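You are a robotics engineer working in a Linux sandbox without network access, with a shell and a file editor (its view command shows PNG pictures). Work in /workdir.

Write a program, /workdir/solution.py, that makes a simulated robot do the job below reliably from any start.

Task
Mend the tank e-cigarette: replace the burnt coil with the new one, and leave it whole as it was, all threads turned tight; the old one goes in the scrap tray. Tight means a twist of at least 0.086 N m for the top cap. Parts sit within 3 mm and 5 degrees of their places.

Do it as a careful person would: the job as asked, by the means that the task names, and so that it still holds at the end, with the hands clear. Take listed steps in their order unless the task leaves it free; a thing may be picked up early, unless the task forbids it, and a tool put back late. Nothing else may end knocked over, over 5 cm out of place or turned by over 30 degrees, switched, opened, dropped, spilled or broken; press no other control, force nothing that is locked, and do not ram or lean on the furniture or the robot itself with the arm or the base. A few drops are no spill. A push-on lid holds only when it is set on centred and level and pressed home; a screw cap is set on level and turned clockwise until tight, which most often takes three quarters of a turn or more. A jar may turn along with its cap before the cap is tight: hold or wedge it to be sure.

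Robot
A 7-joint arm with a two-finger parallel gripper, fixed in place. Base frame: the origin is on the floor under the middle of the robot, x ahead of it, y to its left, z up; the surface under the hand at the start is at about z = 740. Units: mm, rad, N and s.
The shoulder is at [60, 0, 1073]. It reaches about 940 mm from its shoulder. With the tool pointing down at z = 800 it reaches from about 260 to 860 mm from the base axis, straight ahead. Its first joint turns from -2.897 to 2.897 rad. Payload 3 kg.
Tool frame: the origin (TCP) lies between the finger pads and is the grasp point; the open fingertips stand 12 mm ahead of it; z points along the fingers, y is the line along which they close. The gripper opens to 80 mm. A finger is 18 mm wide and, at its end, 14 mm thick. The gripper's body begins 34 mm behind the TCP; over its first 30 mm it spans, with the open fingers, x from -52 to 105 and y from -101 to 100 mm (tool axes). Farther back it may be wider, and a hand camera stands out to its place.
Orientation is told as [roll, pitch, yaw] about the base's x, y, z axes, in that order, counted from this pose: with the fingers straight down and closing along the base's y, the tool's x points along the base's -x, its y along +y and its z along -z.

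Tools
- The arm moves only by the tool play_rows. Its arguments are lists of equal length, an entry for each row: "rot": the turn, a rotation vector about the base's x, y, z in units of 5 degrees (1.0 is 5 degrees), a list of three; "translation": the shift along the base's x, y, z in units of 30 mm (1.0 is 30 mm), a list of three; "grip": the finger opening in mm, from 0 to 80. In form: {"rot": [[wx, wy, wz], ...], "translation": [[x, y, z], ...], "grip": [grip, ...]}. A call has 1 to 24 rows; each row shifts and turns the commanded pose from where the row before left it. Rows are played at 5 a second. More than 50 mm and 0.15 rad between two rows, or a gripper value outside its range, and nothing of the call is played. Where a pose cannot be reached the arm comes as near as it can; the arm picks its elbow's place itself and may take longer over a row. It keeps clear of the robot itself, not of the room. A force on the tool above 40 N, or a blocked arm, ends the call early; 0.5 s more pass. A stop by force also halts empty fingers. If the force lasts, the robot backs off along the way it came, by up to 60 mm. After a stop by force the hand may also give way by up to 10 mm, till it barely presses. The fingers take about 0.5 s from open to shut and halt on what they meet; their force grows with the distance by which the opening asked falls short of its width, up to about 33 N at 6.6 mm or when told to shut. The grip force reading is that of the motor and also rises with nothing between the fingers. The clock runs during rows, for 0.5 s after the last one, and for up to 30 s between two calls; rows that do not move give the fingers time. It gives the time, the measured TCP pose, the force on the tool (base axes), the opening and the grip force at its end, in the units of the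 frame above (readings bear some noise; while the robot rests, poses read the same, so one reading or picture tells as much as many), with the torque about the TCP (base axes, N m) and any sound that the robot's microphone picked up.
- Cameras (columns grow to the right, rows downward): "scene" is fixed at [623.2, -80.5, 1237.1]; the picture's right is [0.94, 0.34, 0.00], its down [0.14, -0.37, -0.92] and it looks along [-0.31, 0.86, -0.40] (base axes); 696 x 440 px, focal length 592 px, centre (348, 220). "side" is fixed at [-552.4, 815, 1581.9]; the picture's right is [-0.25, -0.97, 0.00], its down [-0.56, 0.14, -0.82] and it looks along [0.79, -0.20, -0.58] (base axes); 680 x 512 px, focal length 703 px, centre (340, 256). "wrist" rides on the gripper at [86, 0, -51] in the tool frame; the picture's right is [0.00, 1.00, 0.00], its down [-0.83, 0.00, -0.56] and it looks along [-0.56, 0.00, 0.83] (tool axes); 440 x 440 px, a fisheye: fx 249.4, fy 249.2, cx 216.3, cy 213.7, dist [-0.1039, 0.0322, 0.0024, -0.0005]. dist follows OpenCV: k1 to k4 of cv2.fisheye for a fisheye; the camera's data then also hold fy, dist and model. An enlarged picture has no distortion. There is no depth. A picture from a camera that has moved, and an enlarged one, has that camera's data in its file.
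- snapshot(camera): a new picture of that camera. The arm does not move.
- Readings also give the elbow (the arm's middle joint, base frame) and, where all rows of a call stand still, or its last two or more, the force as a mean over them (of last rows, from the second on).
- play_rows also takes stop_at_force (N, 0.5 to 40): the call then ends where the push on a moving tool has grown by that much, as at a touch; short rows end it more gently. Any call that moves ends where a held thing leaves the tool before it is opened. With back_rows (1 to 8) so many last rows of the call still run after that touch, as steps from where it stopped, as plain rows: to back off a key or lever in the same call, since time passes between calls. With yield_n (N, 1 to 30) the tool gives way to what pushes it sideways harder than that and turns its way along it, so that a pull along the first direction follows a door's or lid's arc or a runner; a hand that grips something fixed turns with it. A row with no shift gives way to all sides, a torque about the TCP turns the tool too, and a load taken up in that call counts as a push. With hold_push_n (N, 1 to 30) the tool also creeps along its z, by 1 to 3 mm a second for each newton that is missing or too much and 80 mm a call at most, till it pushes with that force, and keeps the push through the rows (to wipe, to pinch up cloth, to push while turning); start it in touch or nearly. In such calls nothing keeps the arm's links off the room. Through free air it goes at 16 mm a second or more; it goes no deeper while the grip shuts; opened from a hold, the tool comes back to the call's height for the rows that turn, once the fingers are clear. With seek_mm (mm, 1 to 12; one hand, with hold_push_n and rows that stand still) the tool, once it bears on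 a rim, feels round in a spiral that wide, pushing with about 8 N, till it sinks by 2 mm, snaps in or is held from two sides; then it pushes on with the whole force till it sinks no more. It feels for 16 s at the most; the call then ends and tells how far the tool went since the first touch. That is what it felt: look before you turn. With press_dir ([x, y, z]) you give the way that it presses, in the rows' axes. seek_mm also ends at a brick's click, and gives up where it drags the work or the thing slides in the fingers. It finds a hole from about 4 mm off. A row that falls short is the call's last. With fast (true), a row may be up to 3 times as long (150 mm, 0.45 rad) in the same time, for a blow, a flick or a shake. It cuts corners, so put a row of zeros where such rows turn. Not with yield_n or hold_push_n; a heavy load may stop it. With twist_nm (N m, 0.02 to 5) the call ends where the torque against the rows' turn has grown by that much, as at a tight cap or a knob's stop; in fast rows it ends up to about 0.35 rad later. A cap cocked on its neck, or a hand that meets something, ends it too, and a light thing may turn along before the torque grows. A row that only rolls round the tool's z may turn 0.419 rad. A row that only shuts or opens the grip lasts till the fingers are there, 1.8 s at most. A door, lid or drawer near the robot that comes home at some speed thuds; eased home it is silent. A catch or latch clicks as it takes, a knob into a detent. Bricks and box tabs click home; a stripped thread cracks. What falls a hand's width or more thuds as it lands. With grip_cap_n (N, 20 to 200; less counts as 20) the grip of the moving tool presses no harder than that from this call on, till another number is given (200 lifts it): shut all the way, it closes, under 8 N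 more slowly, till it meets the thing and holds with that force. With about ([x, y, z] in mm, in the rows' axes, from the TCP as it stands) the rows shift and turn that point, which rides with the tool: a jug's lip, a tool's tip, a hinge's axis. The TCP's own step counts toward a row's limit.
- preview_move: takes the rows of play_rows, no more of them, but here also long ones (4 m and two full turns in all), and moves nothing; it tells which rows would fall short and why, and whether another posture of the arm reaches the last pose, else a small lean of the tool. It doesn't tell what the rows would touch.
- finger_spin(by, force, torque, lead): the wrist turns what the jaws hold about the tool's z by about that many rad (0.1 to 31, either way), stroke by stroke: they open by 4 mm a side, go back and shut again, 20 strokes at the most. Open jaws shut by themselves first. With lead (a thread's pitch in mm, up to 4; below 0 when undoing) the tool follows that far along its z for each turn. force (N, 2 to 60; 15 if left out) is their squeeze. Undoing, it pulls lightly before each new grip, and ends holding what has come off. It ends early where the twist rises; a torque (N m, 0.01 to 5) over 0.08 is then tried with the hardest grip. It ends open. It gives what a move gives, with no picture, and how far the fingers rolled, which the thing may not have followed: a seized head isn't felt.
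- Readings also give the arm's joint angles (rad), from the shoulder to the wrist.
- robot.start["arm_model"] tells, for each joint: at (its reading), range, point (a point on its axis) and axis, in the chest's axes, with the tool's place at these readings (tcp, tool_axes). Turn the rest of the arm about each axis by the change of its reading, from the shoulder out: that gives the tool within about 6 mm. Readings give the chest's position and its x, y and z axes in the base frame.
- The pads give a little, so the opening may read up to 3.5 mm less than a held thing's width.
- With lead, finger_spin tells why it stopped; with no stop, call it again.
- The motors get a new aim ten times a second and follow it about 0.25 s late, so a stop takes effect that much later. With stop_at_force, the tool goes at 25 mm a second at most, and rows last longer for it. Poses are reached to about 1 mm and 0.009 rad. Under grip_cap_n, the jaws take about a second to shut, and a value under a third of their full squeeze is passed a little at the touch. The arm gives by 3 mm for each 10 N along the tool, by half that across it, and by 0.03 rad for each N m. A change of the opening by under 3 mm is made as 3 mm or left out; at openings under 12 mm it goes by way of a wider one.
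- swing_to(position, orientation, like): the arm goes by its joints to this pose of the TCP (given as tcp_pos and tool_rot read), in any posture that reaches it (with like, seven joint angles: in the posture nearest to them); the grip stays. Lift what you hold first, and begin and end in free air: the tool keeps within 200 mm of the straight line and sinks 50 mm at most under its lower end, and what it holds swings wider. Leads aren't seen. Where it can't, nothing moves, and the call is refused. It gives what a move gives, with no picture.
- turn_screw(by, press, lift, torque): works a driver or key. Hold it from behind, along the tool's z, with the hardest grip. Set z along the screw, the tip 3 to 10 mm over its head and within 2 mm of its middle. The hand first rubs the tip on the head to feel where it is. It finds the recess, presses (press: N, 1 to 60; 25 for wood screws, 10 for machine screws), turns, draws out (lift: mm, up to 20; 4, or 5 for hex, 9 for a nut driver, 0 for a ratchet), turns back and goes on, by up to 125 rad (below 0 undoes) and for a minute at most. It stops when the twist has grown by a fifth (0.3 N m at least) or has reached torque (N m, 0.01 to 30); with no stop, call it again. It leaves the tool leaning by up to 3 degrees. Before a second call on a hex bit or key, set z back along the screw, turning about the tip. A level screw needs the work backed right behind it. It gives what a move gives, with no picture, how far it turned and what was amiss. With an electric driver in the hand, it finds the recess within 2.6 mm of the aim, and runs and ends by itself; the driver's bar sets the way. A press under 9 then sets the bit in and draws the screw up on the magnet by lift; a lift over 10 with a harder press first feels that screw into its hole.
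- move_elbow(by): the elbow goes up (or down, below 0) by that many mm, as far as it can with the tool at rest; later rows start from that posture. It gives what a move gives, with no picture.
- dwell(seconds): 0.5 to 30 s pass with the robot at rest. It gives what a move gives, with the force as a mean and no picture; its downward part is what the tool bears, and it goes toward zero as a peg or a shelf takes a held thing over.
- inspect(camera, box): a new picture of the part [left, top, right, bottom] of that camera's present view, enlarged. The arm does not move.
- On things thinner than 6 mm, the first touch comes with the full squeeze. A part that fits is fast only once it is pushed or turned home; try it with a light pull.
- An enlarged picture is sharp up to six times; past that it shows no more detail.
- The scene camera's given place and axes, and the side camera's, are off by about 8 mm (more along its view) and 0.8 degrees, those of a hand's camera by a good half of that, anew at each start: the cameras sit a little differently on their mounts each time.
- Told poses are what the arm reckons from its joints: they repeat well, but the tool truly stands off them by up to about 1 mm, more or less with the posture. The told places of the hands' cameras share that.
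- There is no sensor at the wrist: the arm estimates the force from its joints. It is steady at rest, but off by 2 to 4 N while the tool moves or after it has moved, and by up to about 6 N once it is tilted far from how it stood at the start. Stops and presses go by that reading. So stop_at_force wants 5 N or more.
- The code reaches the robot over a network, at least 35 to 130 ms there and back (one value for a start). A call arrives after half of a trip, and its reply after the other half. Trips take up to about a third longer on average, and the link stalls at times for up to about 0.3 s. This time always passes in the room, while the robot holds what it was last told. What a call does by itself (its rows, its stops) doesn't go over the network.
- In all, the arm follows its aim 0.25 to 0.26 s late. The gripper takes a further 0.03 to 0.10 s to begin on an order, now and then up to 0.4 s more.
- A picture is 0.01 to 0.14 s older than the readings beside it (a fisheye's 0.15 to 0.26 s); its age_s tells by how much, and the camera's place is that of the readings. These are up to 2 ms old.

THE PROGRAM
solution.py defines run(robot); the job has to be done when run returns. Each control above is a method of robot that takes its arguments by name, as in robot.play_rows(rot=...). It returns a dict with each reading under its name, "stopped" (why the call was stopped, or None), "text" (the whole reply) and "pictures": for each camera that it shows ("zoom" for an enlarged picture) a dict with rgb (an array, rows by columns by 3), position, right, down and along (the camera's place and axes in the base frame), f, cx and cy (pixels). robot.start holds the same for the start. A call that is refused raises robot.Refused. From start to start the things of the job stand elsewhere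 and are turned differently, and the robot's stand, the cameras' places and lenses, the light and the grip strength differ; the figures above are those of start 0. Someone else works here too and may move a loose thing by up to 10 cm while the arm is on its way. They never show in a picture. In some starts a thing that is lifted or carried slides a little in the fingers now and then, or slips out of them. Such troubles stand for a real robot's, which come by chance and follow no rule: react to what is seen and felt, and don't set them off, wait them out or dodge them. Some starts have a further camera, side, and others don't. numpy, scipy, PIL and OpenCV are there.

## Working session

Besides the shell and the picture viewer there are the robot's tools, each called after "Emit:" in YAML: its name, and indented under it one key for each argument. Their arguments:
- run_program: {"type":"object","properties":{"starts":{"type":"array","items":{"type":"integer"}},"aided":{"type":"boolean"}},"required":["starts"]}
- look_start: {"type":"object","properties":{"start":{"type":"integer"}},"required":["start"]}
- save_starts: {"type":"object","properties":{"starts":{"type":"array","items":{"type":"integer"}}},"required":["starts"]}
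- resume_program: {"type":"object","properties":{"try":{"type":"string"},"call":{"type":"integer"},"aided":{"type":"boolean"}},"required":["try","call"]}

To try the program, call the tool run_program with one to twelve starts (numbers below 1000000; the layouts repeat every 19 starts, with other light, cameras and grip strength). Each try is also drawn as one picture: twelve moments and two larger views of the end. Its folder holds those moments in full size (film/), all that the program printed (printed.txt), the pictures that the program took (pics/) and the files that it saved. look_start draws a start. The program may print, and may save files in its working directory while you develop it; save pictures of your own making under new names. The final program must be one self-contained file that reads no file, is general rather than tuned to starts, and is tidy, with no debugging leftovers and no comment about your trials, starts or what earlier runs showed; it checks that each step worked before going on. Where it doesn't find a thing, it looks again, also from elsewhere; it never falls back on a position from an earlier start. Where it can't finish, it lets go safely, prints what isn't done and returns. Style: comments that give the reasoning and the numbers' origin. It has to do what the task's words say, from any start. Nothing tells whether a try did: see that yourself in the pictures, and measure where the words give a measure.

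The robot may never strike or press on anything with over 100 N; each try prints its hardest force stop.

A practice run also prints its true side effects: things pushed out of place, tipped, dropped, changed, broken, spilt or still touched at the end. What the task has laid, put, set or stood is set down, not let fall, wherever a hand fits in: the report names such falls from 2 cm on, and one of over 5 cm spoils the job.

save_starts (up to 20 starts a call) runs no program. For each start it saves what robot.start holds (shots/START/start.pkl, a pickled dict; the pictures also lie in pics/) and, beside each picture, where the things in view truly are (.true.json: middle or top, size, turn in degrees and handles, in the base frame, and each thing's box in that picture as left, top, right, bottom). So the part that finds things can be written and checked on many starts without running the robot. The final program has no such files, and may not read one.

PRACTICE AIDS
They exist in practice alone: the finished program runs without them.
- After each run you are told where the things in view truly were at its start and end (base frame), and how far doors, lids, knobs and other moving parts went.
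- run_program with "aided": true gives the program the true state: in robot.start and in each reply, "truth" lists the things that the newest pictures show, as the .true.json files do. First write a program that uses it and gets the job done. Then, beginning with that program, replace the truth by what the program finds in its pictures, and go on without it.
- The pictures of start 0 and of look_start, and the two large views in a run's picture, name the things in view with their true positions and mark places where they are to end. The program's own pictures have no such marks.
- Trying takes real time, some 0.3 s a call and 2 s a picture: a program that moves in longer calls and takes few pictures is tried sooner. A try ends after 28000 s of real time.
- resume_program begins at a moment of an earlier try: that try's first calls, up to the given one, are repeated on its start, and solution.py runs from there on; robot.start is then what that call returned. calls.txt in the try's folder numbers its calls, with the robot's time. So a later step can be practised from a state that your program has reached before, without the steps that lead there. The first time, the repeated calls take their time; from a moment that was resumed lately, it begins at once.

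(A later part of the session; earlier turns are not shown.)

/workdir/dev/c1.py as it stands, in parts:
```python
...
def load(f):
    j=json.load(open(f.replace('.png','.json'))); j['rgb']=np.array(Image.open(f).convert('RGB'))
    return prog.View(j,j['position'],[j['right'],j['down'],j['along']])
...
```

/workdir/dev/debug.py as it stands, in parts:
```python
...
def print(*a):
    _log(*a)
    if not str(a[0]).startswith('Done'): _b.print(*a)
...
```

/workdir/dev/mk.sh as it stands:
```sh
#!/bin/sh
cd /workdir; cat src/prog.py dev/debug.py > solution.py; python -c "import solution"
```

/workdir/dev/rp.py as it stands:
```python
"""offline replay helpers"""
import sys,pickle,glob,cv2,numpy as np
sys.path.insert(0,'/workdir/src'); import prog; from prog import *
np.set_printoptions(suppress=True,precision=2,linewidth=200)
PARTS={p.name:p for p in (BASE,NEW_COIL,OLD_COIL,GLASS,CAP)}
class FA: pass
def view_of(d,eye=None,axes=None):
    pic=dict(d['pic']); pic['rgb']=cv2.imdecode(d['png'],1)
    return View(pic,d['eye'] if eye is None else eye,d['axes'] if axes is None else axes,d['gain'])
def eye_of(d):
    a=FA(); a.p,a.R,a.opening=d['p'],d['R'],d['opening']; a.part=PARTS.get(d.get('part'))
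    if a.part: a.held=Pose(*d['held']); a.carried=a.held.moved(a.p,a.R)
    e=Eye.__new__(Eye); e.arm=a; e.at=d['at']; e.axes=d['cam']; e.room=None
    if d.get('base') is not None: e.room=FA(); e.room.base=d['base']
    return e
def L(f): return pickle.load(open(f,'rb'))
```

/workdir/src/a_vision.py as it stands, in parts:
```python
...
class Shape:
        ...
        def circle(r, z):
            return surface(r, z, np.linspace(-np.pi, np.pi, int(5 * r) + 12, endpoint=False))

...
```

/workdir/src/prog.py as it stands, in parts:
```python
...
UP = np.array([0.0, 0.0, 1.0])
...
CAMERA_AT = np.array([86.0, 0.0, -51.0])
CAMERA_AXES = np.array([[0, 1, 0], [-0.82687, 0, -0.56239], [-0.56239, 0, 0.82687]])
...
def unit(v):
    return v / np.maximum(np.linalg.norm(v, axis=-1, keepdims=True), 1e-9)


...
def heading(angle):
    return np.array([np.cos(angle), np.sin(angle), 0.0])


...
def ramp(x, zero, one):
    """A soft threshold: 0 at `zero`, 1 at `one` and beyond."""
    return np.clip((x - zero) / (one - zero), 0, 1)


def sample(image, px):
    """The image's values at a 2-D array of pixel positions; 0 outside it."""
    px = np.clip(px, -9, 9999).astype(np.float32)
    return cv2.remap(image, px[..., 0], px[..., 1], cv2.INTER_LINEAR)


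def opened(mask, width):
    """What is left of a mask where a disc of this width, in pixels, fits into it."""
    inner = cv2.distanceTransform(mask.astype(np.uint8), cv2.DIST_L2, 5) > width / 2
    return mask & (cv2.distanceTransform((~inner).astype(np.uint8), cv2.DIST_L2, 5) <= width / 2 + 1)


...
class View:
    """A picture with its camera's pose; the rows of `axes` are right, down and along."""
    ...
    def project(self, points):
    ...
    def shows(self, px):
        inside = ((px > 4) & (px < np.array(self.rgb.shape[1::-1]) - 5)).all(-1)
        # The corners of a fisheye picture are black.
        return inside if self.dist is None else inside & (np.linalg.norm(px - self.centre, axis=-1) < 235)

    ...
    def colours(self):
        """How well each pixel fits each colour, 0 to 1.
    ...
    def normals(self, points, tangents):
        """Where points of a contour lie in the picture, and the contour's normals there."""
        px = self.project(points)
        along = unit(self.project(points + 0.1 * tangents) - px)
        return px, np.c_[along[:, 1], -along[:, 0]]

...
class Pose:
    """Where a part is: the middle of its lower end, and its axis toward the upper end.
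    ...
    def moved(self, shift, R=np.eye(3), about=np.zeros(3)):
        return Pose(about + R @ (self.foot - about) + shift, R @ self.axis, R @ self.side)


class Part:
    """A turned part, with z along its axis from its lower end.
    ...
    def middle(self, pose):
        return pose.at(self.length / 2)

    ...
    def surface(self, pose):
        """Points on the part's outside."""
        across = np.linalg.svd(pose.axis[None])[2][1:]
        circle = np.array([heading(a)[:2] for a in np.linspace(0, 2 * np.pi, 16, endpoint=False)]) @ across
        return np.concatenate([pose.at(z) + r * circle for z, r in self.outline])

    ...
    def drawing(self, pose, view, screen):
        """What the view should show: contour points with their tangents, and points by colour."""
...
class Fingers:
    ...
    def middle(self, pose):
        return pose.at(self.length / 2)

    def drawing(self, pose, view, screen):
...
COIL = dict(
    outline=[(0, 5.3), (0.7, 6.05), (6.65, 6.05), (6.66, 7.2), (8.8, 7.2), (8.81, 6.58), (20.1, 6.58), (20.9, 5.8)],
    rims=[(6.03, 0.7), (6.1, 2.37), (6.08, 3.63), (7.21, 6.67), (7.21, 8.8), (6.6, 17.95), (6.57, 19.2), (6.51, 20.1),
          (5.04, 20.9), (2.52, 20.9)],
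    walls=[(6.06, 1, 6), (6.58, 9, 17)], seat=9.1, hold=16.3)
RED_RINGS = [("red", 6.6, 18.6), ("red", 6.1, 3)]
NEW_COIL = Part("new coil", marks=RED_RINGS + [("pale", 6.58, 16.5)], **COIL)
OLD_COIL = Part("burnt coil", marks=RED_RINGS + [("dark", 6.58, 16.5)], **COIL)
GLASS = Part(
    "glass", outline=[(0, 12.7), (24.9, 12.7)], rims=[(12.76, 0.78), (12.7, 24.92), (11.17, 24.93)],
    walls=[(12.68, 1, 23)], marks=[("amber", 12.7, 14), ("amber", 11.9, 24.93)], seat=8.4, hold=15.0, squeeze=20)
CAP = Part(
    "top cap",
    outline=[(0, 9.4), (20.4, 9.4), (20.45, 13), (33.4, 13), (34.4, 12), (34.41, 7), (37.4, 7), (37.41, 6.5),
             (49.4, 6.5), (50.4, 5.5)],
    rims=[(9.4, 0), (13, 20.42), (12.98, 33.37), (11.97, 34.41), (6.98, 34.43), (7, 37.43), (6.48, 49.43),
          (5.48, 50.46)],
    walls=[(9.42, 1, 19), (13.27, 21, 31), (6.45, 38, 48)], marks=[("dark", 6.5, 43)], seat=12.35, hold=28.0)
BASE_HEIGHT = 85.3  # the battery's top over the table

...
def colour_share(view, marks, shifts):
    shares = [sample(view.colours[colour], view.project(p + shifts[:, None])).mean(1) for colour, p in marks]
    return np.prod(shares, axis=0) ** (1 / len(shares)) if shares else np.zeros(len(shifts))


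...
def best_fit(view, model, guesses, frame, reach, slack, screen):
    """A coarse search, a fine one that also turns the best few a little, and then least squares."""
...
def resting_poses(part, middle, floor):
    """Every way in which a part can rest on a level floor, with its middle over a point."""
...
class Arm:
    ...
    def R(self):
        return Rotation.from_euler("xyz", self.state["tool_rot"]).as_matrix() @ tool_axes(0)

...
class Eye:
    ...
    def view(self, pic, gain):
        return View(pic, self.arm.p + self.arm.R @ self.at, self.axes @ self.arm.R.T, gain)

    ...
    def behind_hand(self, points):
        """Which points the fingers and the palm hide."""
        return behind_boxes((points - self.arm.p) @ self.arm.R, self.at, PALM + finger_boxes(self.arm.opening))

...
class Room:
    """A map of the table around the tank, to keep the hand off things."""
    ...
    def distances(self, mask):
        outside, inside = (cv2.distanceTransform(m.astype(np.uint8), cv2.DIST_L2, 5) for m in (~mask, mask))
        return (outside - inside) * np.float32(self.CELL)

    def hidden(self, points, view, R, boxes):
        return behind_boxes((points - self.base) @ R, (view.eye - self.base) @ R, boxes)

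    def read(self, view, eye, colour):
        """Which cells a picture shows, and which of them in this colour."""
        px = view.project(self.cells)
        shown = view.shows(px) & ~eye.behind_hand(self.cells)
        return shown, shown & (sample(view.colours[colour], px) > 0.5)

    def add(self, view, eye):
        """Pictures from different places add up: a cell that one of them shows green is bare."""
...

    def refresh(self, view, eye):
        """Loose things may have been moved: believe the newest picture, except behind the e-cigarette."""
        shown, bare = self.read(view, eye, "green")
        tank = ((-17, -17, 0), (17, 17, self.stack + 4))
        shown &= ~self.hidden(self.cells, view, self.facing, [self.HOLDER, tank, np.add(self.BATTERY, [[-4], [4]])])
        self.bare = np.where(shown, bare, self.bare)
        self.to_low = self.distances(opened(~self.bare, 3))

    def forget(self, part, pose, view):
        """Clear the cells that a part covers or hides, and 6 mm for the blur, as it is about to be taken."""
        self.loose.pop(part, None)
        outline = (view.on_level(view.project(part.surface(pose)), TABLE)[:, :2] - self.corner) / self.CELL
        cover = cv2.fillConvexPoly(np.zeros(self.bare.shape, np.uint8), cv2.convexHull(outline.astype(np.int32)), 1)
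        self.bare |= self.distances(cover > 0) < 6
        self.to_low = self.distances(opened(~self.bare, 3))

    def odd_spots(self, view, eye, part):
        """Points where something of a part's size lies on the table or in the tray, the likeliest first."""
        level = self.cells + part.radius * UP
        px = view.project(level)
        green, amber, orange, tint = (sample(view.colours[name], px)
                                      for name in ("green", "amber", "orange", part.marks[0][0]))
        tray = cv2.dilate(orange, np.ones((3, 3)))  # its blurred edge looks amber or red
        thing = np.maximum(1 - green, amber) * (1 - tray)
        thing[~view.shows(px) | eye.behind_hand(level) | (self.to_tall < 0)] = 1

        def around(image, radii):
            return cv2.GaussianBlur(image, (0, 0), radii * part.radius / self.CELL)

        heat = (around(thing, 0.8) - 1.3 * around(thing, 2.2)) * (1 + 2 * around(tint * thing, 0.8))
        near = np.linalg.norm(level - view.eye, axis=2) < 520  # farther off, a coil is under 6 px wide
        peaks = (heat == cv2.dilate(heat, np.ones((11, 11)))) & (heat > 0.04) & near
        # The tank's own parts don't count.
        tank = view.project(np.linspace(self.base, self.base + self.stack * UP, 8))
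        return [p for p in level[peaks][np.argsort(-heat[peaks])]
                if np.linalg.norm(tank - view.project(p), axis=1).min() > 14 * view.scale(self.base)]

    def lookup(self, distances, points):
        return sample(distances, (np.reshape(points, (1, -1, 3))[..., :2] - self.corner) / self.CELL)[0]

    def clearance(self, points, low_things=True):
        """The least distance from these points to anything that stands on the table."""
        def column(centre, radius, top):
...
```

View /tmp/m.png

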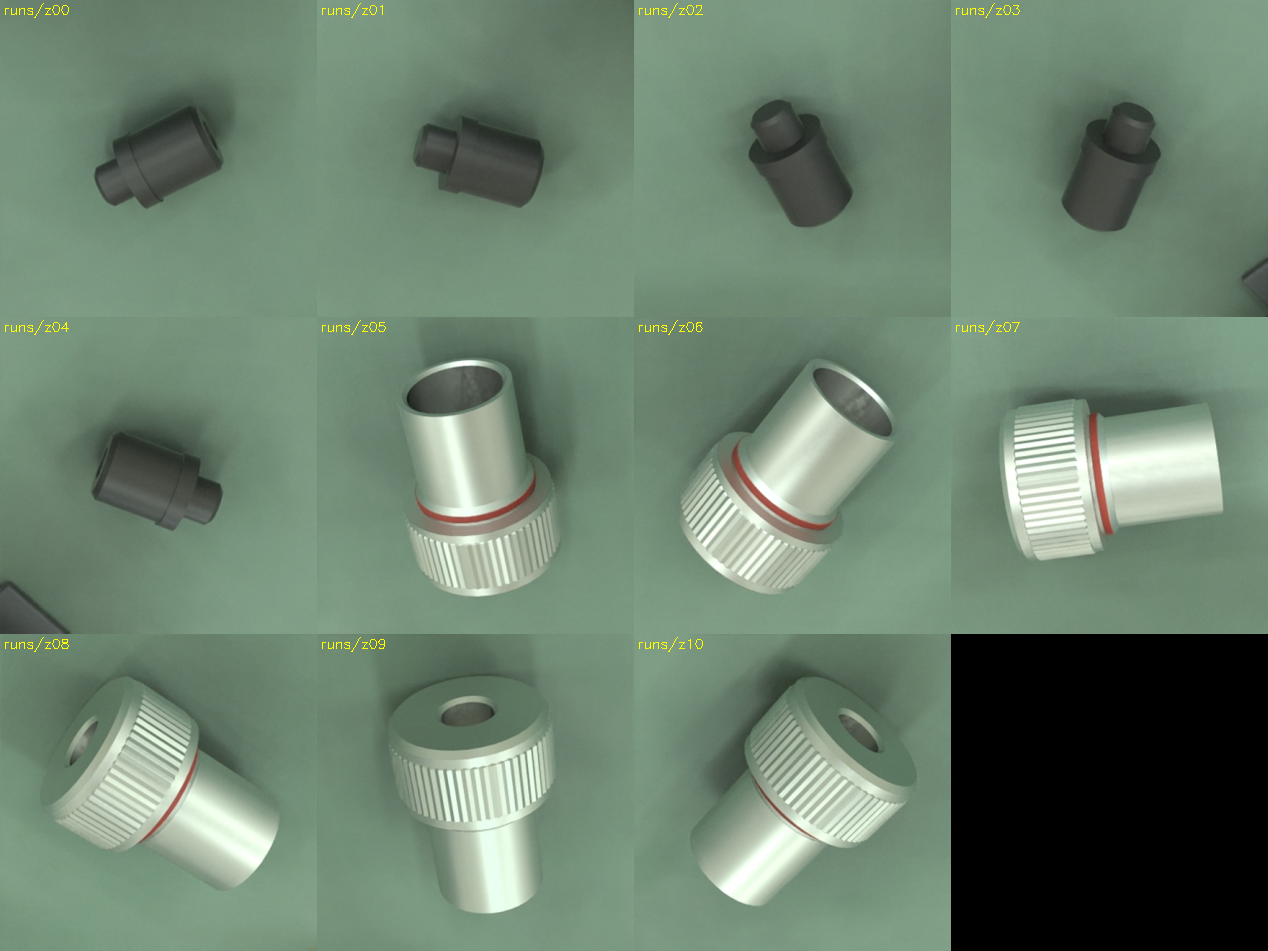

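```bash
cd /workdir && cat > dev/t10.py <<'E'
import sys; sys.path.insert(0,'dev'); from rp import *
from scipy.optimize import minimize
BARE=Part("bare cap",outline=CAP.outline[:5],rims=CAP.rims[:4]+[(4.6,34.4)],walls=CAP.walls[:2],marks=[("pale",13,27)])
MOUTH=Part("mouthpiece",outline=[(0,3.3),(.7,4),(6,4),(6.01,7),(9,7),(9.01,6.5),(21,6.5),(22,5.5)],
  rims=[(4,.7),(7,6),(7,9),(6.5,21),(5.5,22)],walls=[(4,1,5.5),(6.5,10,20)],marks=[("dark",6.5,15)])
S=L('runs/030_start35/shots.pkl'); ims=[]; res={}
for d in S:
    v=view_of(d); e=eye_of(d); part=MOUTH if d['name']=='mouth' else BARE
    c=np.array([615,23,747.]) if part is MOUTH else np.array([488,13,753.])
    G=[]
    for slope in ([-.04] if part is MOUTH else [0,.19]):
        for a in np.arange(0,6.28,np.pi/18):
            ax=unit(heading(a)+slope*UP); p=Pose(c-ax*part.length/2,ax); G.append(p.moved(UP*(740-part.surface(p)[:,2].min())))
    fit=best_fit(v,part,G,np.eye(3),8,[3,3,1,.03,.03,.1],e.behind_hand)
    other=best_fit(v,CAP,resting_poses(CAP,c,740),np.eye(3),14,[3,3,1,.03,.03,.1],e.behind_hand)
    print(d['name'],fit.pose.foot,fit.pose.axis,'%.2f %.2f | as whole cap %.2f %.2f'%(fit.edges,fit.colour,other.edges,other.colour))
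    im=(255*np.clip(v.rgb/220,0,1)**.75).astype(np.uint8)[:,:,::-1].copy()
    for p in v.project(part.drawing(fit.pose,v,e.behind_hand)[0]): cv2.circle(im,tuple(np.round(p*16).astype(int)),10,(0,255,255),-1,cv2.LINE_AA,4)
    ims.append(im); res.setdefault(part.name,[]).append((v,fit.pose))
cv2.imwrite('/tmp/m.png',np.hstack([cv2.resize(ims[i][100:340,100:340],(400,400),interpolation=cv2.INTER_CUBIC) for i in(0,2)]+[ims[9][20:420,20:420]]))
# best (r,z) for each rim
for part in (MOUTH,BARE):
  for r,z in part.rims+([(3.3,0),(4.1,33.9),(8.2,0)]):
    best=[]
    for dr in np.arange(-.8,.81,.1):
      for dz in np.arange(-.8,.81,.1):
        P=Part('x',part.outline,[(r+dr,z+dz)],[(1,5,5.1)],[]); tot=n=0
        for v,pose in res[part.name]:
            pts,tan,_=P.drawing(pose,v,lambda p:np.zeros(len(p),bool))
            if len(pts)<5: continue
            px,nn=v.normals(pts,tan); nx,ny=nn.T
            tot+=(sample(cv2.GaussianBlur(v.crests,(0,0),.8) if not hasattr(v,'cb') else v.cb,px[None])[0]*np.c_[nx*nx-ny*ny,2*nx*ny]).sum(); n+=len(pts)
            if not hasattr(v,'cb'): v.cb=cv2.GaussianBlur(v.crests,(0,0),.8)
        best.append((tot/max(n,30),r+dr,z+dz))
    print(part.name,(r,z),'-> %.2f at r %.1f z %.1f'%max(best))
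E
python dev/t10.py
```

```text
mouth [604.6   18.73 747.03] [ 0.89  0.46 -0.04] 0.74 0.92 | as whole cap 0.16 1.00
mouth [604.4   18.63 746.68] [ 0.89  0.45 -0.04] 0.62 1.00 | as whole cap 0.13 1.00
mouth [604.29  18.68 747.11] [ 0.89  0.45 -0.05] 0.68 1.00 | as whole cap 0.12 1.00
mouth [604.65  18.48 747.19] [ 0.89  0.45 -0.05] 0.72 1.00 | as whole cap 0.14 0.98
mouth [604.8   18.49 747.18] [ 0.89  0.45 -0.04] 0.76 0.84 | as whole cap 0.13 1.00
cap [484.18  30.66 752.85] [ 0.17 -0.98 -0.  ] 0.78 1.00 | as whole cap 0.64 0.00
cap [484.18  30.47 752.72] [ 0.17 -0.98  0.01] 0.76 1.00 | as whole cap 0.62 0.00
cap [483.94  30.58 752.83] [ 0.17 -0.98  0.  ] 0.84 1.00 | as whole cap 0.59 0.00
cap [483.84  30.39 753.07] [ 0.17 -0.98  0.  ] 0.81 1.00 | as whole cap 0.56 0.00
cap [484.23  30.84 752.66] [ 0.17 -0.98  0.  ] 0.73 1.00 | as whole cap 0.50 0.00
cap [484.3   30.34 752.88] [ 0.17 -0.98  0.  ] 0.75 1.00 | as whole cap 0.53 0.00
mouthpiece (4, 0.7) -> 0.32 at r 3.2 z -0.0
mouthpiece (7, 6) -> 0.32 at r 7.0 z 6.0
mouthpiece (7, 9) -> 0.20 at r 6.2 z 8.8
mouthpiece (6.5, 21) -> 0.25 at r 5.7 z 21.0
mouthpiece (5.5, 22) -> 0.31 at r 5.0 z 21.9
mouthpiece (3.3, 0) -> 0.33 at r 3.2 z -0.0
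mouthpiece (4.1, 33.9) -> 0.01 at r 3.9 z 33.6
mouthpiece (8.2, 0) -> 0.02 at r 8.3 z 0.7
bare cap (9.4, 0) -> 0.30 at r 9.4 z -0.0
bare cap (13, 20.42) -> 0.33 at r 13.0 z 20.4
bare cap (12.98, 33.37) -> 0.30 at r 13.0 z 33.4
bare cap (11.97, 34.41) -> 0.35 at r 12.0 z 34.4
bare cap (4.6, 34.4) -> 0.33 at r 5.0 z 34.4
bare cap (3.3, 0) -> 0.08 at r 3.4 z -0.4
bare cap (4.1, 33.9) -> 0.32 at r 4.9 z 34.4
bare cap (8.2, 0) -> 0.28 at r 8.5 z -0.1
```

View /tmp/m.png

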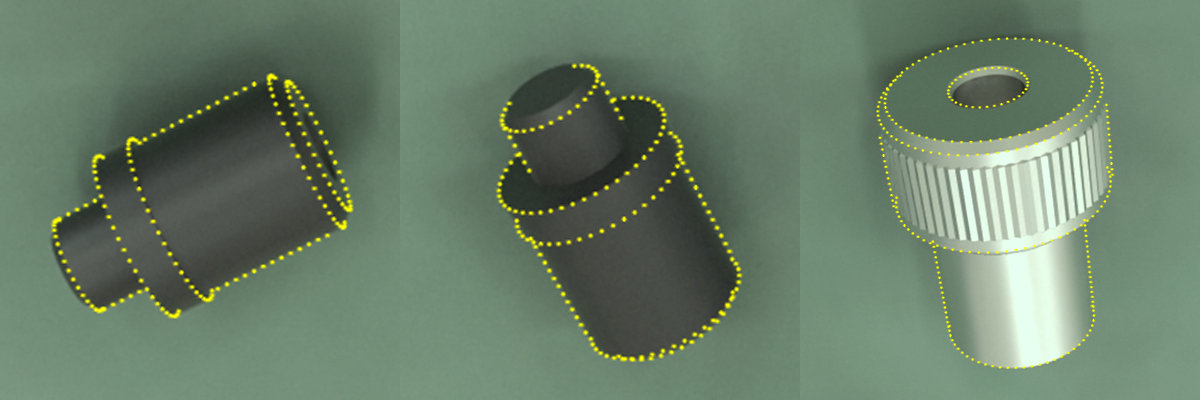

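```bash
cd /workdir && python - <<'E'
s=open('src/prog.py').read()
old=s[s.index('CAP = Part(\n'):s.index('BASE_HEIGHT = 85.3')]
new='''# The top cap carries the mouthpiece, which is only pushed in and may come out if the cap falls.
STEEL_OUTLINE = [(0, 9.4), (20.4, 9.4), (20.45, 13), (33.4, 13), (34.4, 12)]
STEEL_RIMS = [(9.4, 0), (13, 20.42), (12.98, 33.37), (11.97, 34.41)]
STEEL_WALLS = [(9.42, 1, 19), (13.27, 21, 31)]
CAP = Part(
    "top cap", outline=STEEL_OUTLINE + [(34.41, 7), (37.4, 7), (37.41, 6.5), (49.4, 6.5), (50.4, 5.5)],
    rims=STEEL_RIMS + [(6.98, 34.43), (7, 37.43), (6.48, 49.43), (5.48, 50.46)], walls=STEEL_WALLS + [(6.45, 38, 48)],
    marks=[("dark", 6.5, 43)], seat=12.35, hold=28.0)
BARE_CAP = Part(
    "bare top cap", outline=STEEL_OUTLINE, rims=STEEL_RIMS + [(5, 34.4)], walls=STEEL_WALLS,
    marks=[("pale", 13, 27)], seat=CAP.seat, hold=CAP.hold)
MOUTHPIECE = Part(
    "mouthpiece", outline=[(0, 3.2), (0.8, 4), (6, 4), (6.01, 7), (9, 7), (9.01, 6.5), (21, 6.5), (22, 5.5)],
    rims=[(3.2, 0), (7, 6), (7, 9), (6.48, 21), (5.48, 22)], walls=[(4, 1, 5.5), (6.45, 10, 20)],
    marks=[("dark", 6.5, 15)], seat=CAP.seat + 28.4, hold=16.3)
CAPS = (CAP, BARE_CAP)
'''
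s=s.replace(old,new)
open('src/prog.py','w').write(s)
E
sed -i 's/(BASE,NEW_COIL,OLD_COIL,GLASS,CAP)/(BASE,NEW_COIL,OLD_COIL,GLASS,CAP,BARE_CAP,MOUTHPIECE)/' dev/rp.py
cat > dev/t11.py <<'E'
import sys,json; sys.path.insert(0,'dev'); from rp import *
from scipy.spatial.transform import Rotation
def room_of(P):
    r=Room(P['views'][0]['base']); r.bare=P['bare']; r.votes=P['votes']; r.stack=P['stack']
    r.to_tall=r.distances(opened(~r.bare,55)); r.to_low=r.distances(opened(~r.bare,3)); return r
def cases():
    for f in sorted(glob.glob('runs/029_*/parked.pkl')):
        P=L(f); r=room_of(P); true={PARTS[n]:PARTS[n].middle(Pose(*q)) for n,q in P['loose'].items()}
        if '35' in f: true[BARE_CAP]=np.array([488,13,753.]); true[MOUTHPIECE]=np.array([615,23,747.])
        for d in P['views']: yield f[9:16],r,view_of(d),eye_of(d),true
def faint():
    for run,nums,g in (('028_start13',(159,168),(285,374)),('028_start14',(201,209,252),(397.4,464.5))):
        d=L(f'runs/{run}/fit035.pkl'); r=Room(d['base']); r.stack=30; views=[]
        for n in (11,13,16) if '13' in run else (11,14,16): views.append(n)
        def V(n):
            j=json.load(open(f'runs/{run}/pics/{n:03d}_wrist.json')); j['rgb']=cv2.imread(f'runs/{run}/pics/{n:03d}_wrist.png')[:,:,::-1].copy()
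            ax=np.array([j['right'],j['down'],j['along']]); R=ax.T@CAMERA_AXES; p=np.array(j['position'])-R@CAMERA_AT
            e=eye_of(d); e.arm.p,e.arm.R,e.arm.opening,e.arm.part=p,R,50,None
            return View(j,p+R@d['at'],d['cam']@R.T),e
        for n in views: r.add(*V(n))
        for n in nums: yield run[4:],r,*V(n),{GLASS:np.r_[g,752.]}
if __name__=='__main__':
    import itertools
    res={}
    for name,r,v,e,true in itertools.chain(cases(),faint()):
        for part,t in true.items():
            r.loose={p:Pose(q-UP*p.length/2) for p,q in true.items() if p is not part} if len(sys.argv)>1 else {}
            spots=r.odd_spots(v,e,part); dist=[np.linalg.norm((s-t)[:2]) for s in spots]
            k=[i for i,x in enumerate(dist) if x<.4*part.length+5]
            res.setdefault(part.name,[]).append(str(k[0]) if k else '-')
    for n,x in res.items(): print('%-12s'%n,' '.join('/'.join(x[i:i+3]) for i in range(0,len(x),3)))
E
python dev/t11.py
```

```text
new coil     1/1/1 1/1/1 1/1/1 1/1/1 1/1/0 1/1/1 0/0/0
top cap      0/1/1 1/0/0 0/0/2 0/1/0 0/0/2 0/0/1
glass        3/-/0 0/9/0 2/12/1 5/1/7 1/10/1 3/1/9 8/4/2 9/-/- 6/1
burnt coil   -/3/- -/10/- -/7/- 2/8/- -/4/- 3/16/- -/4/-
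bare top cap 1/1/1
mouthpiece   0/0/0
```

```bash
cd /workdir && python - <<'E'
s=open('src/prog.py').read()
old=s[s.index('    def odd_spots('):s.index('    def lookup(')]
new='''    def odd_spots(self, view, eye, part):
        """Points where something of a part's size lies on the table or in the tray, the likeliest first."""
        level = self.cells + part.radius * UP
        px = view.project(level)
        # A median over 70 mm wipes out small things and keeps the outlines of large ones.
        logs = np.log(sample(cv2.GaussianBlur(view.rgb, (0, 0), 0.7), px).clip(0, 255) + 6)
        r, g, b = (logs - cv2.medianBlur(np.uint8(45 * logs + 0.5), 35) / np.float32(45)).transpose(2, 0, 1)
        solid = ramp(abs(r) + abs(g) + abs(b) + 2 * abs(r - g), 0.5, 1.1)
        # The tank's own parts don't count, nor what is hidden or, past 520 mm, under 6 px wide.
        unseen = (~view.shows(px) | eye.behind_hand(level) | (self.to_tall < 0) | self.behind_cigarette(level, view, 0)
                  | (np.linalg.norm(level - view.eye, axis=2) > 520))
        solid[unseen] = 0

        def around(image, radii):
            return cv2.GaussianBlur(image, (0, 0), radii * part.radius / self.CELL)

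        if part is GLASS:  # seen from above it is just a faint amber ring
            thing = ramp(r - b, 0.04, 0.12) * ~unseen * (around(solid, 0.4) < 0.3)
            heat = around(thing, 0.8) - 1.3 * around(thing, 2.2) - around(solid, 1.5)
        else:
            tint = sample(view.colours[part.marks[0][0]], px)
            heat = (around(solid, 0.8) - 1.3 * around(solid, 2.2)) * (1 + 2 * around(tint * solid, 0.8))
        peaks = (heat == cv2.dilate(heat, np.ones((11, 11)))) & (heat > 0.02)
        return list(level[peaks][np.argsort(-heat[peaks])])

'''
s=s.replace(old,new)
old=s[s.index('    def refresh('):s.index('    def forget(')]
new='''    def behind_cigarette(self, points, view, margin):
        tank = ((-13, -13, 0), (13, 13, self.stack))
        boxes = [np.add(box, [[-margin], [margin]]) for box in (self.BATTERY, tank)]
        return self.hidden(points, view, self.facing, [self.HOLDER, *boxes])

    def refresh(self, view, eye):
        """Loose things may have been moved: believe the newest picture, except behind the e-cigarette."""
        shown, bare = self.read(view, eye, "green")
        self.bare = np.where(shown & ~self.behind_cigarette(self.cells, view, 4), bare, self.bare)
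        self.to_low = self.distances(opened(~self.bare, 3))

'''
s=s.replace(old,new)
s=s.replace('''OLD_COIL = Part("burnt coil", marks=RED_RINGS + [("dark", 6.58, 16.5)], **COIL)''','''OLD_COIL = Part("burnt coil", marks=[("dark", 6.58, 16.5)] + RED_RINGS, **COIL)''')
open('src/prog.py','w').write(s)
E
python dev/t11.py; sed -n 1,30p dev/t2.py
```

```text
new coil     2/0/3 2/3/1 2/0/1 2/0/3 1/1/1 0/2/3 2/3/1
top cap      3/3/2 3/3/2 3/3/2 3/3/3 3/3/2 3/2/4
glass        0/0/- 0/0/- 0/0/2 0/0/0 0/0/- 0/0/0 0/0/0 0/0/- 1/0
burnt coil   0/0/0 0/0/0 0/0/0 0/0/0 0/0/0 1/1/0 1/1/1
bare top cap 2/2/2
mouthpiece   0/0/0
from rp import *
for f in sorted(glob.glob('/workdir/runs/024*/over.pkl')):
    ds=L(f); room=Room(ds[0]['base']); vs=[view_of(d) for d in ds]
    for d,v in zip(ds,vs): room.add(v,eye_of(d))
    t=np.array(ds[-1]['truth']['new coil']['centre']); out=[]
    for d,v in zip(ds,vs):
        sp=room.odd_spots(v,eye_of(d),NEW_COIL)
        e=[np.linalg.norm((p-t)[:2]) for p in sp]
        out.append('%d/%d(%.0f)'%(np.argmin(e),len(e),min(e)) if e and min(e)<16 else '-/%d'%len(e))
    print(f.split('/')[-2],out)
d=L('/workdir/runs/024_start7/fit001.pkl'); v=view_of(d); tool=Pose(d['p'],d['R'][:,2],d['R'][:,1])
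fit=best_fit(v,Fingers(d['opening']),[tool.moved(x*v.axes[2]) for x in np.arange(-27,27.1,1.5)],v.axes.T,16,[3,3,3,.005,.005,.005],None)
print(fit.edges,(fit.pose.foot-tool.foot)@v.axes.T)
```

```bash
cd /workdir/dev && python t2.py | cut -c1-100; cd ..; sed -i 's/(1 + 2 \* around(tint \* solid, 0.8))/(0.1 + around(tint * solid, 0.8))/' src/prog.py; python dev/t11.py; cd dev; python t2.py | cut -c1-100
```

```text
024_start1 ['2/21(6)', '-/20', '6/44(0)']
024_start10 ['0/21(3)', '1/22(4)', '1/17(3)']
024_start11 ['0/15(4)', '1/17(1)', '0/20(4)']
024_start12 ['0/14(2)', '1/17(2)', '1/15(3)']
024_start13 ['0/13(1)', '1/16(1)', '1/18(7)']
024_start14 ['0/12(2)', '1/17(1)', '0/22(2)']
024_start15 ['1/16(1)', '5/23(3)', '3/16(4)']
024_start5 ['0/18(5)', '0/21(6)', '1/24(4)']
024_start6 ['1/18(1)', '1/19(12)', '0/18(4)']
024_start8 ['0/21(2)', '3/22(4)', '1/23(3)']
024_start9 ['0/18(3)', '2/22(4)', '0/21(3)']
0.9833333333333333 [  1.38  -0.69 -11.02]
new coil     2/1/3 2/4/1 2/2/1 2/3/4 1/4/2 0/4/6 2/4/1
top cap      3/3/2 4/3/2 3/4/2 4/4/4 3/3/2 4/4/4
glass        0/0/- 0/0/- 0/0/2 0/0/0 0/0/- 0/0/0 0/0/0 0/0/- 1/0
burnt coil   0/0/0 0/0/0 0/0/0 0/1/0 0/1/0 1/1/0 1/1/3
bare top cap 2/2/1
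mouthpiece   0/0/0
024_start1 ['2/16(6)', '-/15', '8/35(0)']
024_start10 ['0/14(3)', '3/13(4)', '1/15(3)']
024_start11 ['0/11(4)', '3/13(1)', '0/14(4)']
024_start12 ['0/12(2)', '1/12(2)', '1/12(3)']
024_start13 ['1/12(1)', '2/12(1)', '1/11(7)']
024_start14 ['0/12(2)', '3/14(1)', '2/16(2)']
024_start15 ['1/11(1)', '6/19(3)', '3/10(4)']
024_start5 ['0/9(5)', '0/13(6)', '2/15(4)']
024_start6 ['1/13(1)', '1/14(12)', '0/12(4)']
024_start8 ['0/14(2)', '4/15(4)', '1/10(3)']
024_start9 ['0/14(3)', '4/10(4)', '2/16(3)']
0.9833333333333333 [  1.38  -0.69 -11.02]
```

```bash
cd /workdir && sed -i 's/(0.1 + around(tint \* solid, 0.8))/(1 + 2 * around(tint * solid, 0.8))/' src/prog.py && cat > dev/t12.py <<'E'
import sys; sys.path.insert(0,'dev'); from rp import *
out={}
def shares(v,e,part,pose):
    m=part.drawing(pose,v,e.behind_hand)[2]
    return {c:round(float(sample(v.colours[c],v.project(p)[None]).mean()),2) for c,p in m}, colour_share(v,m,np.zeros((1,3)))[0]
for f in sorted(glob.glob('runs/02[78]*/fit*.pkl')):
    d=L(f)
    if 'coil' not in d['name'] or d['edges']<.5 or d['colour']<.2: continue
    if not (d['reach'] in(12,5) and d['slack'][0]==3): continue
    v=view_of(d); e=eye_of(d); pose=Pose(*d['fit'])
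    out.setdefault((d['name'],d['reach']),[]).append('%.2f/%.2f'%(shares(v,e,NEW_COIL,pose)[1],shares(v,e,OLD_COIL,pose)[1]))
for f in sorted(glob.glob('runs/029_*/parked.pkl')):
    P=L(f)
    for d in P['views']:
        for part in (OLD_COIL,NEW_COIL):
            v=view_of(d['zooms'][part.name]); e=eye_of(d); pose=Pose(*P['loose'][part.name])
            fit=best_fit(v,part,[pose],np.eye(3),5,[3,3,1,.03,.03,.1],e.behind_hand)
            out.setdefault((part.name,'far'),[]).append('%.2f/%.2f(e%.2f)'%(shares(v,e,NEW_COIL,fit.pose)[1],shares(v,e,OLD_COIL,fit.pose)[1],fit.edges))
for k,x in out.items(): print(k,' '.join(x))
E
python dev/t12.py
```

```text
('burnt coil', 5) 0.00/0.00 0.00/0.00 0.00/0.00 0.00/0.00 0.00/0.00 0.00/0.00 0.00/0.00 0.00/0.00 0.00/0.00 0.00/0.00 0.00/0.00
('new coil', 12) 1.00/0.00 1.00/0.00 1.00/0.00 1.00/0.00 1.00/0.00 1.00/0.00 1.00/0.00 1.00/0.00 1.00/0.03 1.00/0.00 1.00/0.00 1.00/0.00 1.00/0.00 1.00/0.00 1.00/0.00 1.00/0.00 1.00/0.00 1.00/0.00 1.00/0.00 1.00/0.00 1.00/0.00 1.00/0.04 1.00/0.00
('new coil', 5) 0.00/0.00 0.00/0.00 0.00/0.00 0.00/0.00 0.00/0.00 0.00/0.00 0.00/0.00 0.00/0.00 0.00/0.00 0.00/0.00 0.00/0.00
('burnt coil', 'far') 0.00/0.67(e0.75) 0.00/0.00(e0.68) 0.00/0.34(e0.61) 0.00/0.77(e0.78) 0.00/0.00(e0.66) 0.00/0.69(e0.66) 0.00/0.73(e0.75) 0.00/0.29(e0.67) 0.00/0.61(e0.57) 0.00/0.78(e0.73) 0.00/0.00(e0.69) 0.00/0.54(e0.67) 0.00/0.97(e0.70) 0.00/0.41(e0.60) 0.00/0.79(e0.60) 0.00/0.00(e0.65) 0.00/0.36(e0.77) 0.00/0.40(e0.64) 0.00/0.74(e0.74) 0.00/0.00(e0.67) 0.00/0.41(e0.57)
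('new coil', 'far') 0.98/0.20(e0.63) 0.71/0.13(e0.40) 1.00/0.00(e0.64) 1.00/0.09(e0.66) 0.69/0.00(e0.68) 0.96/0.08(e0.67) 0.98/0.15(e0.61) 0.79/0.20(e0.49) 1.00/0.00(e0.64) 0.99/0.18(e0.60) 0.96/0.00(e0.58) 1.00/0.00(e0.60) 0.82/0.24(e0.52) 0.40/0.11(e0.45) 0.96/0.24(e0.51) 0.89/0.00(e0.62) 1.00/0.00(e0.59) 0.22/0.02(e0.52) 0.98/0.07(e0.66) 0.43/0.00(e0.53) 1.00/0.00(e0.67)
```

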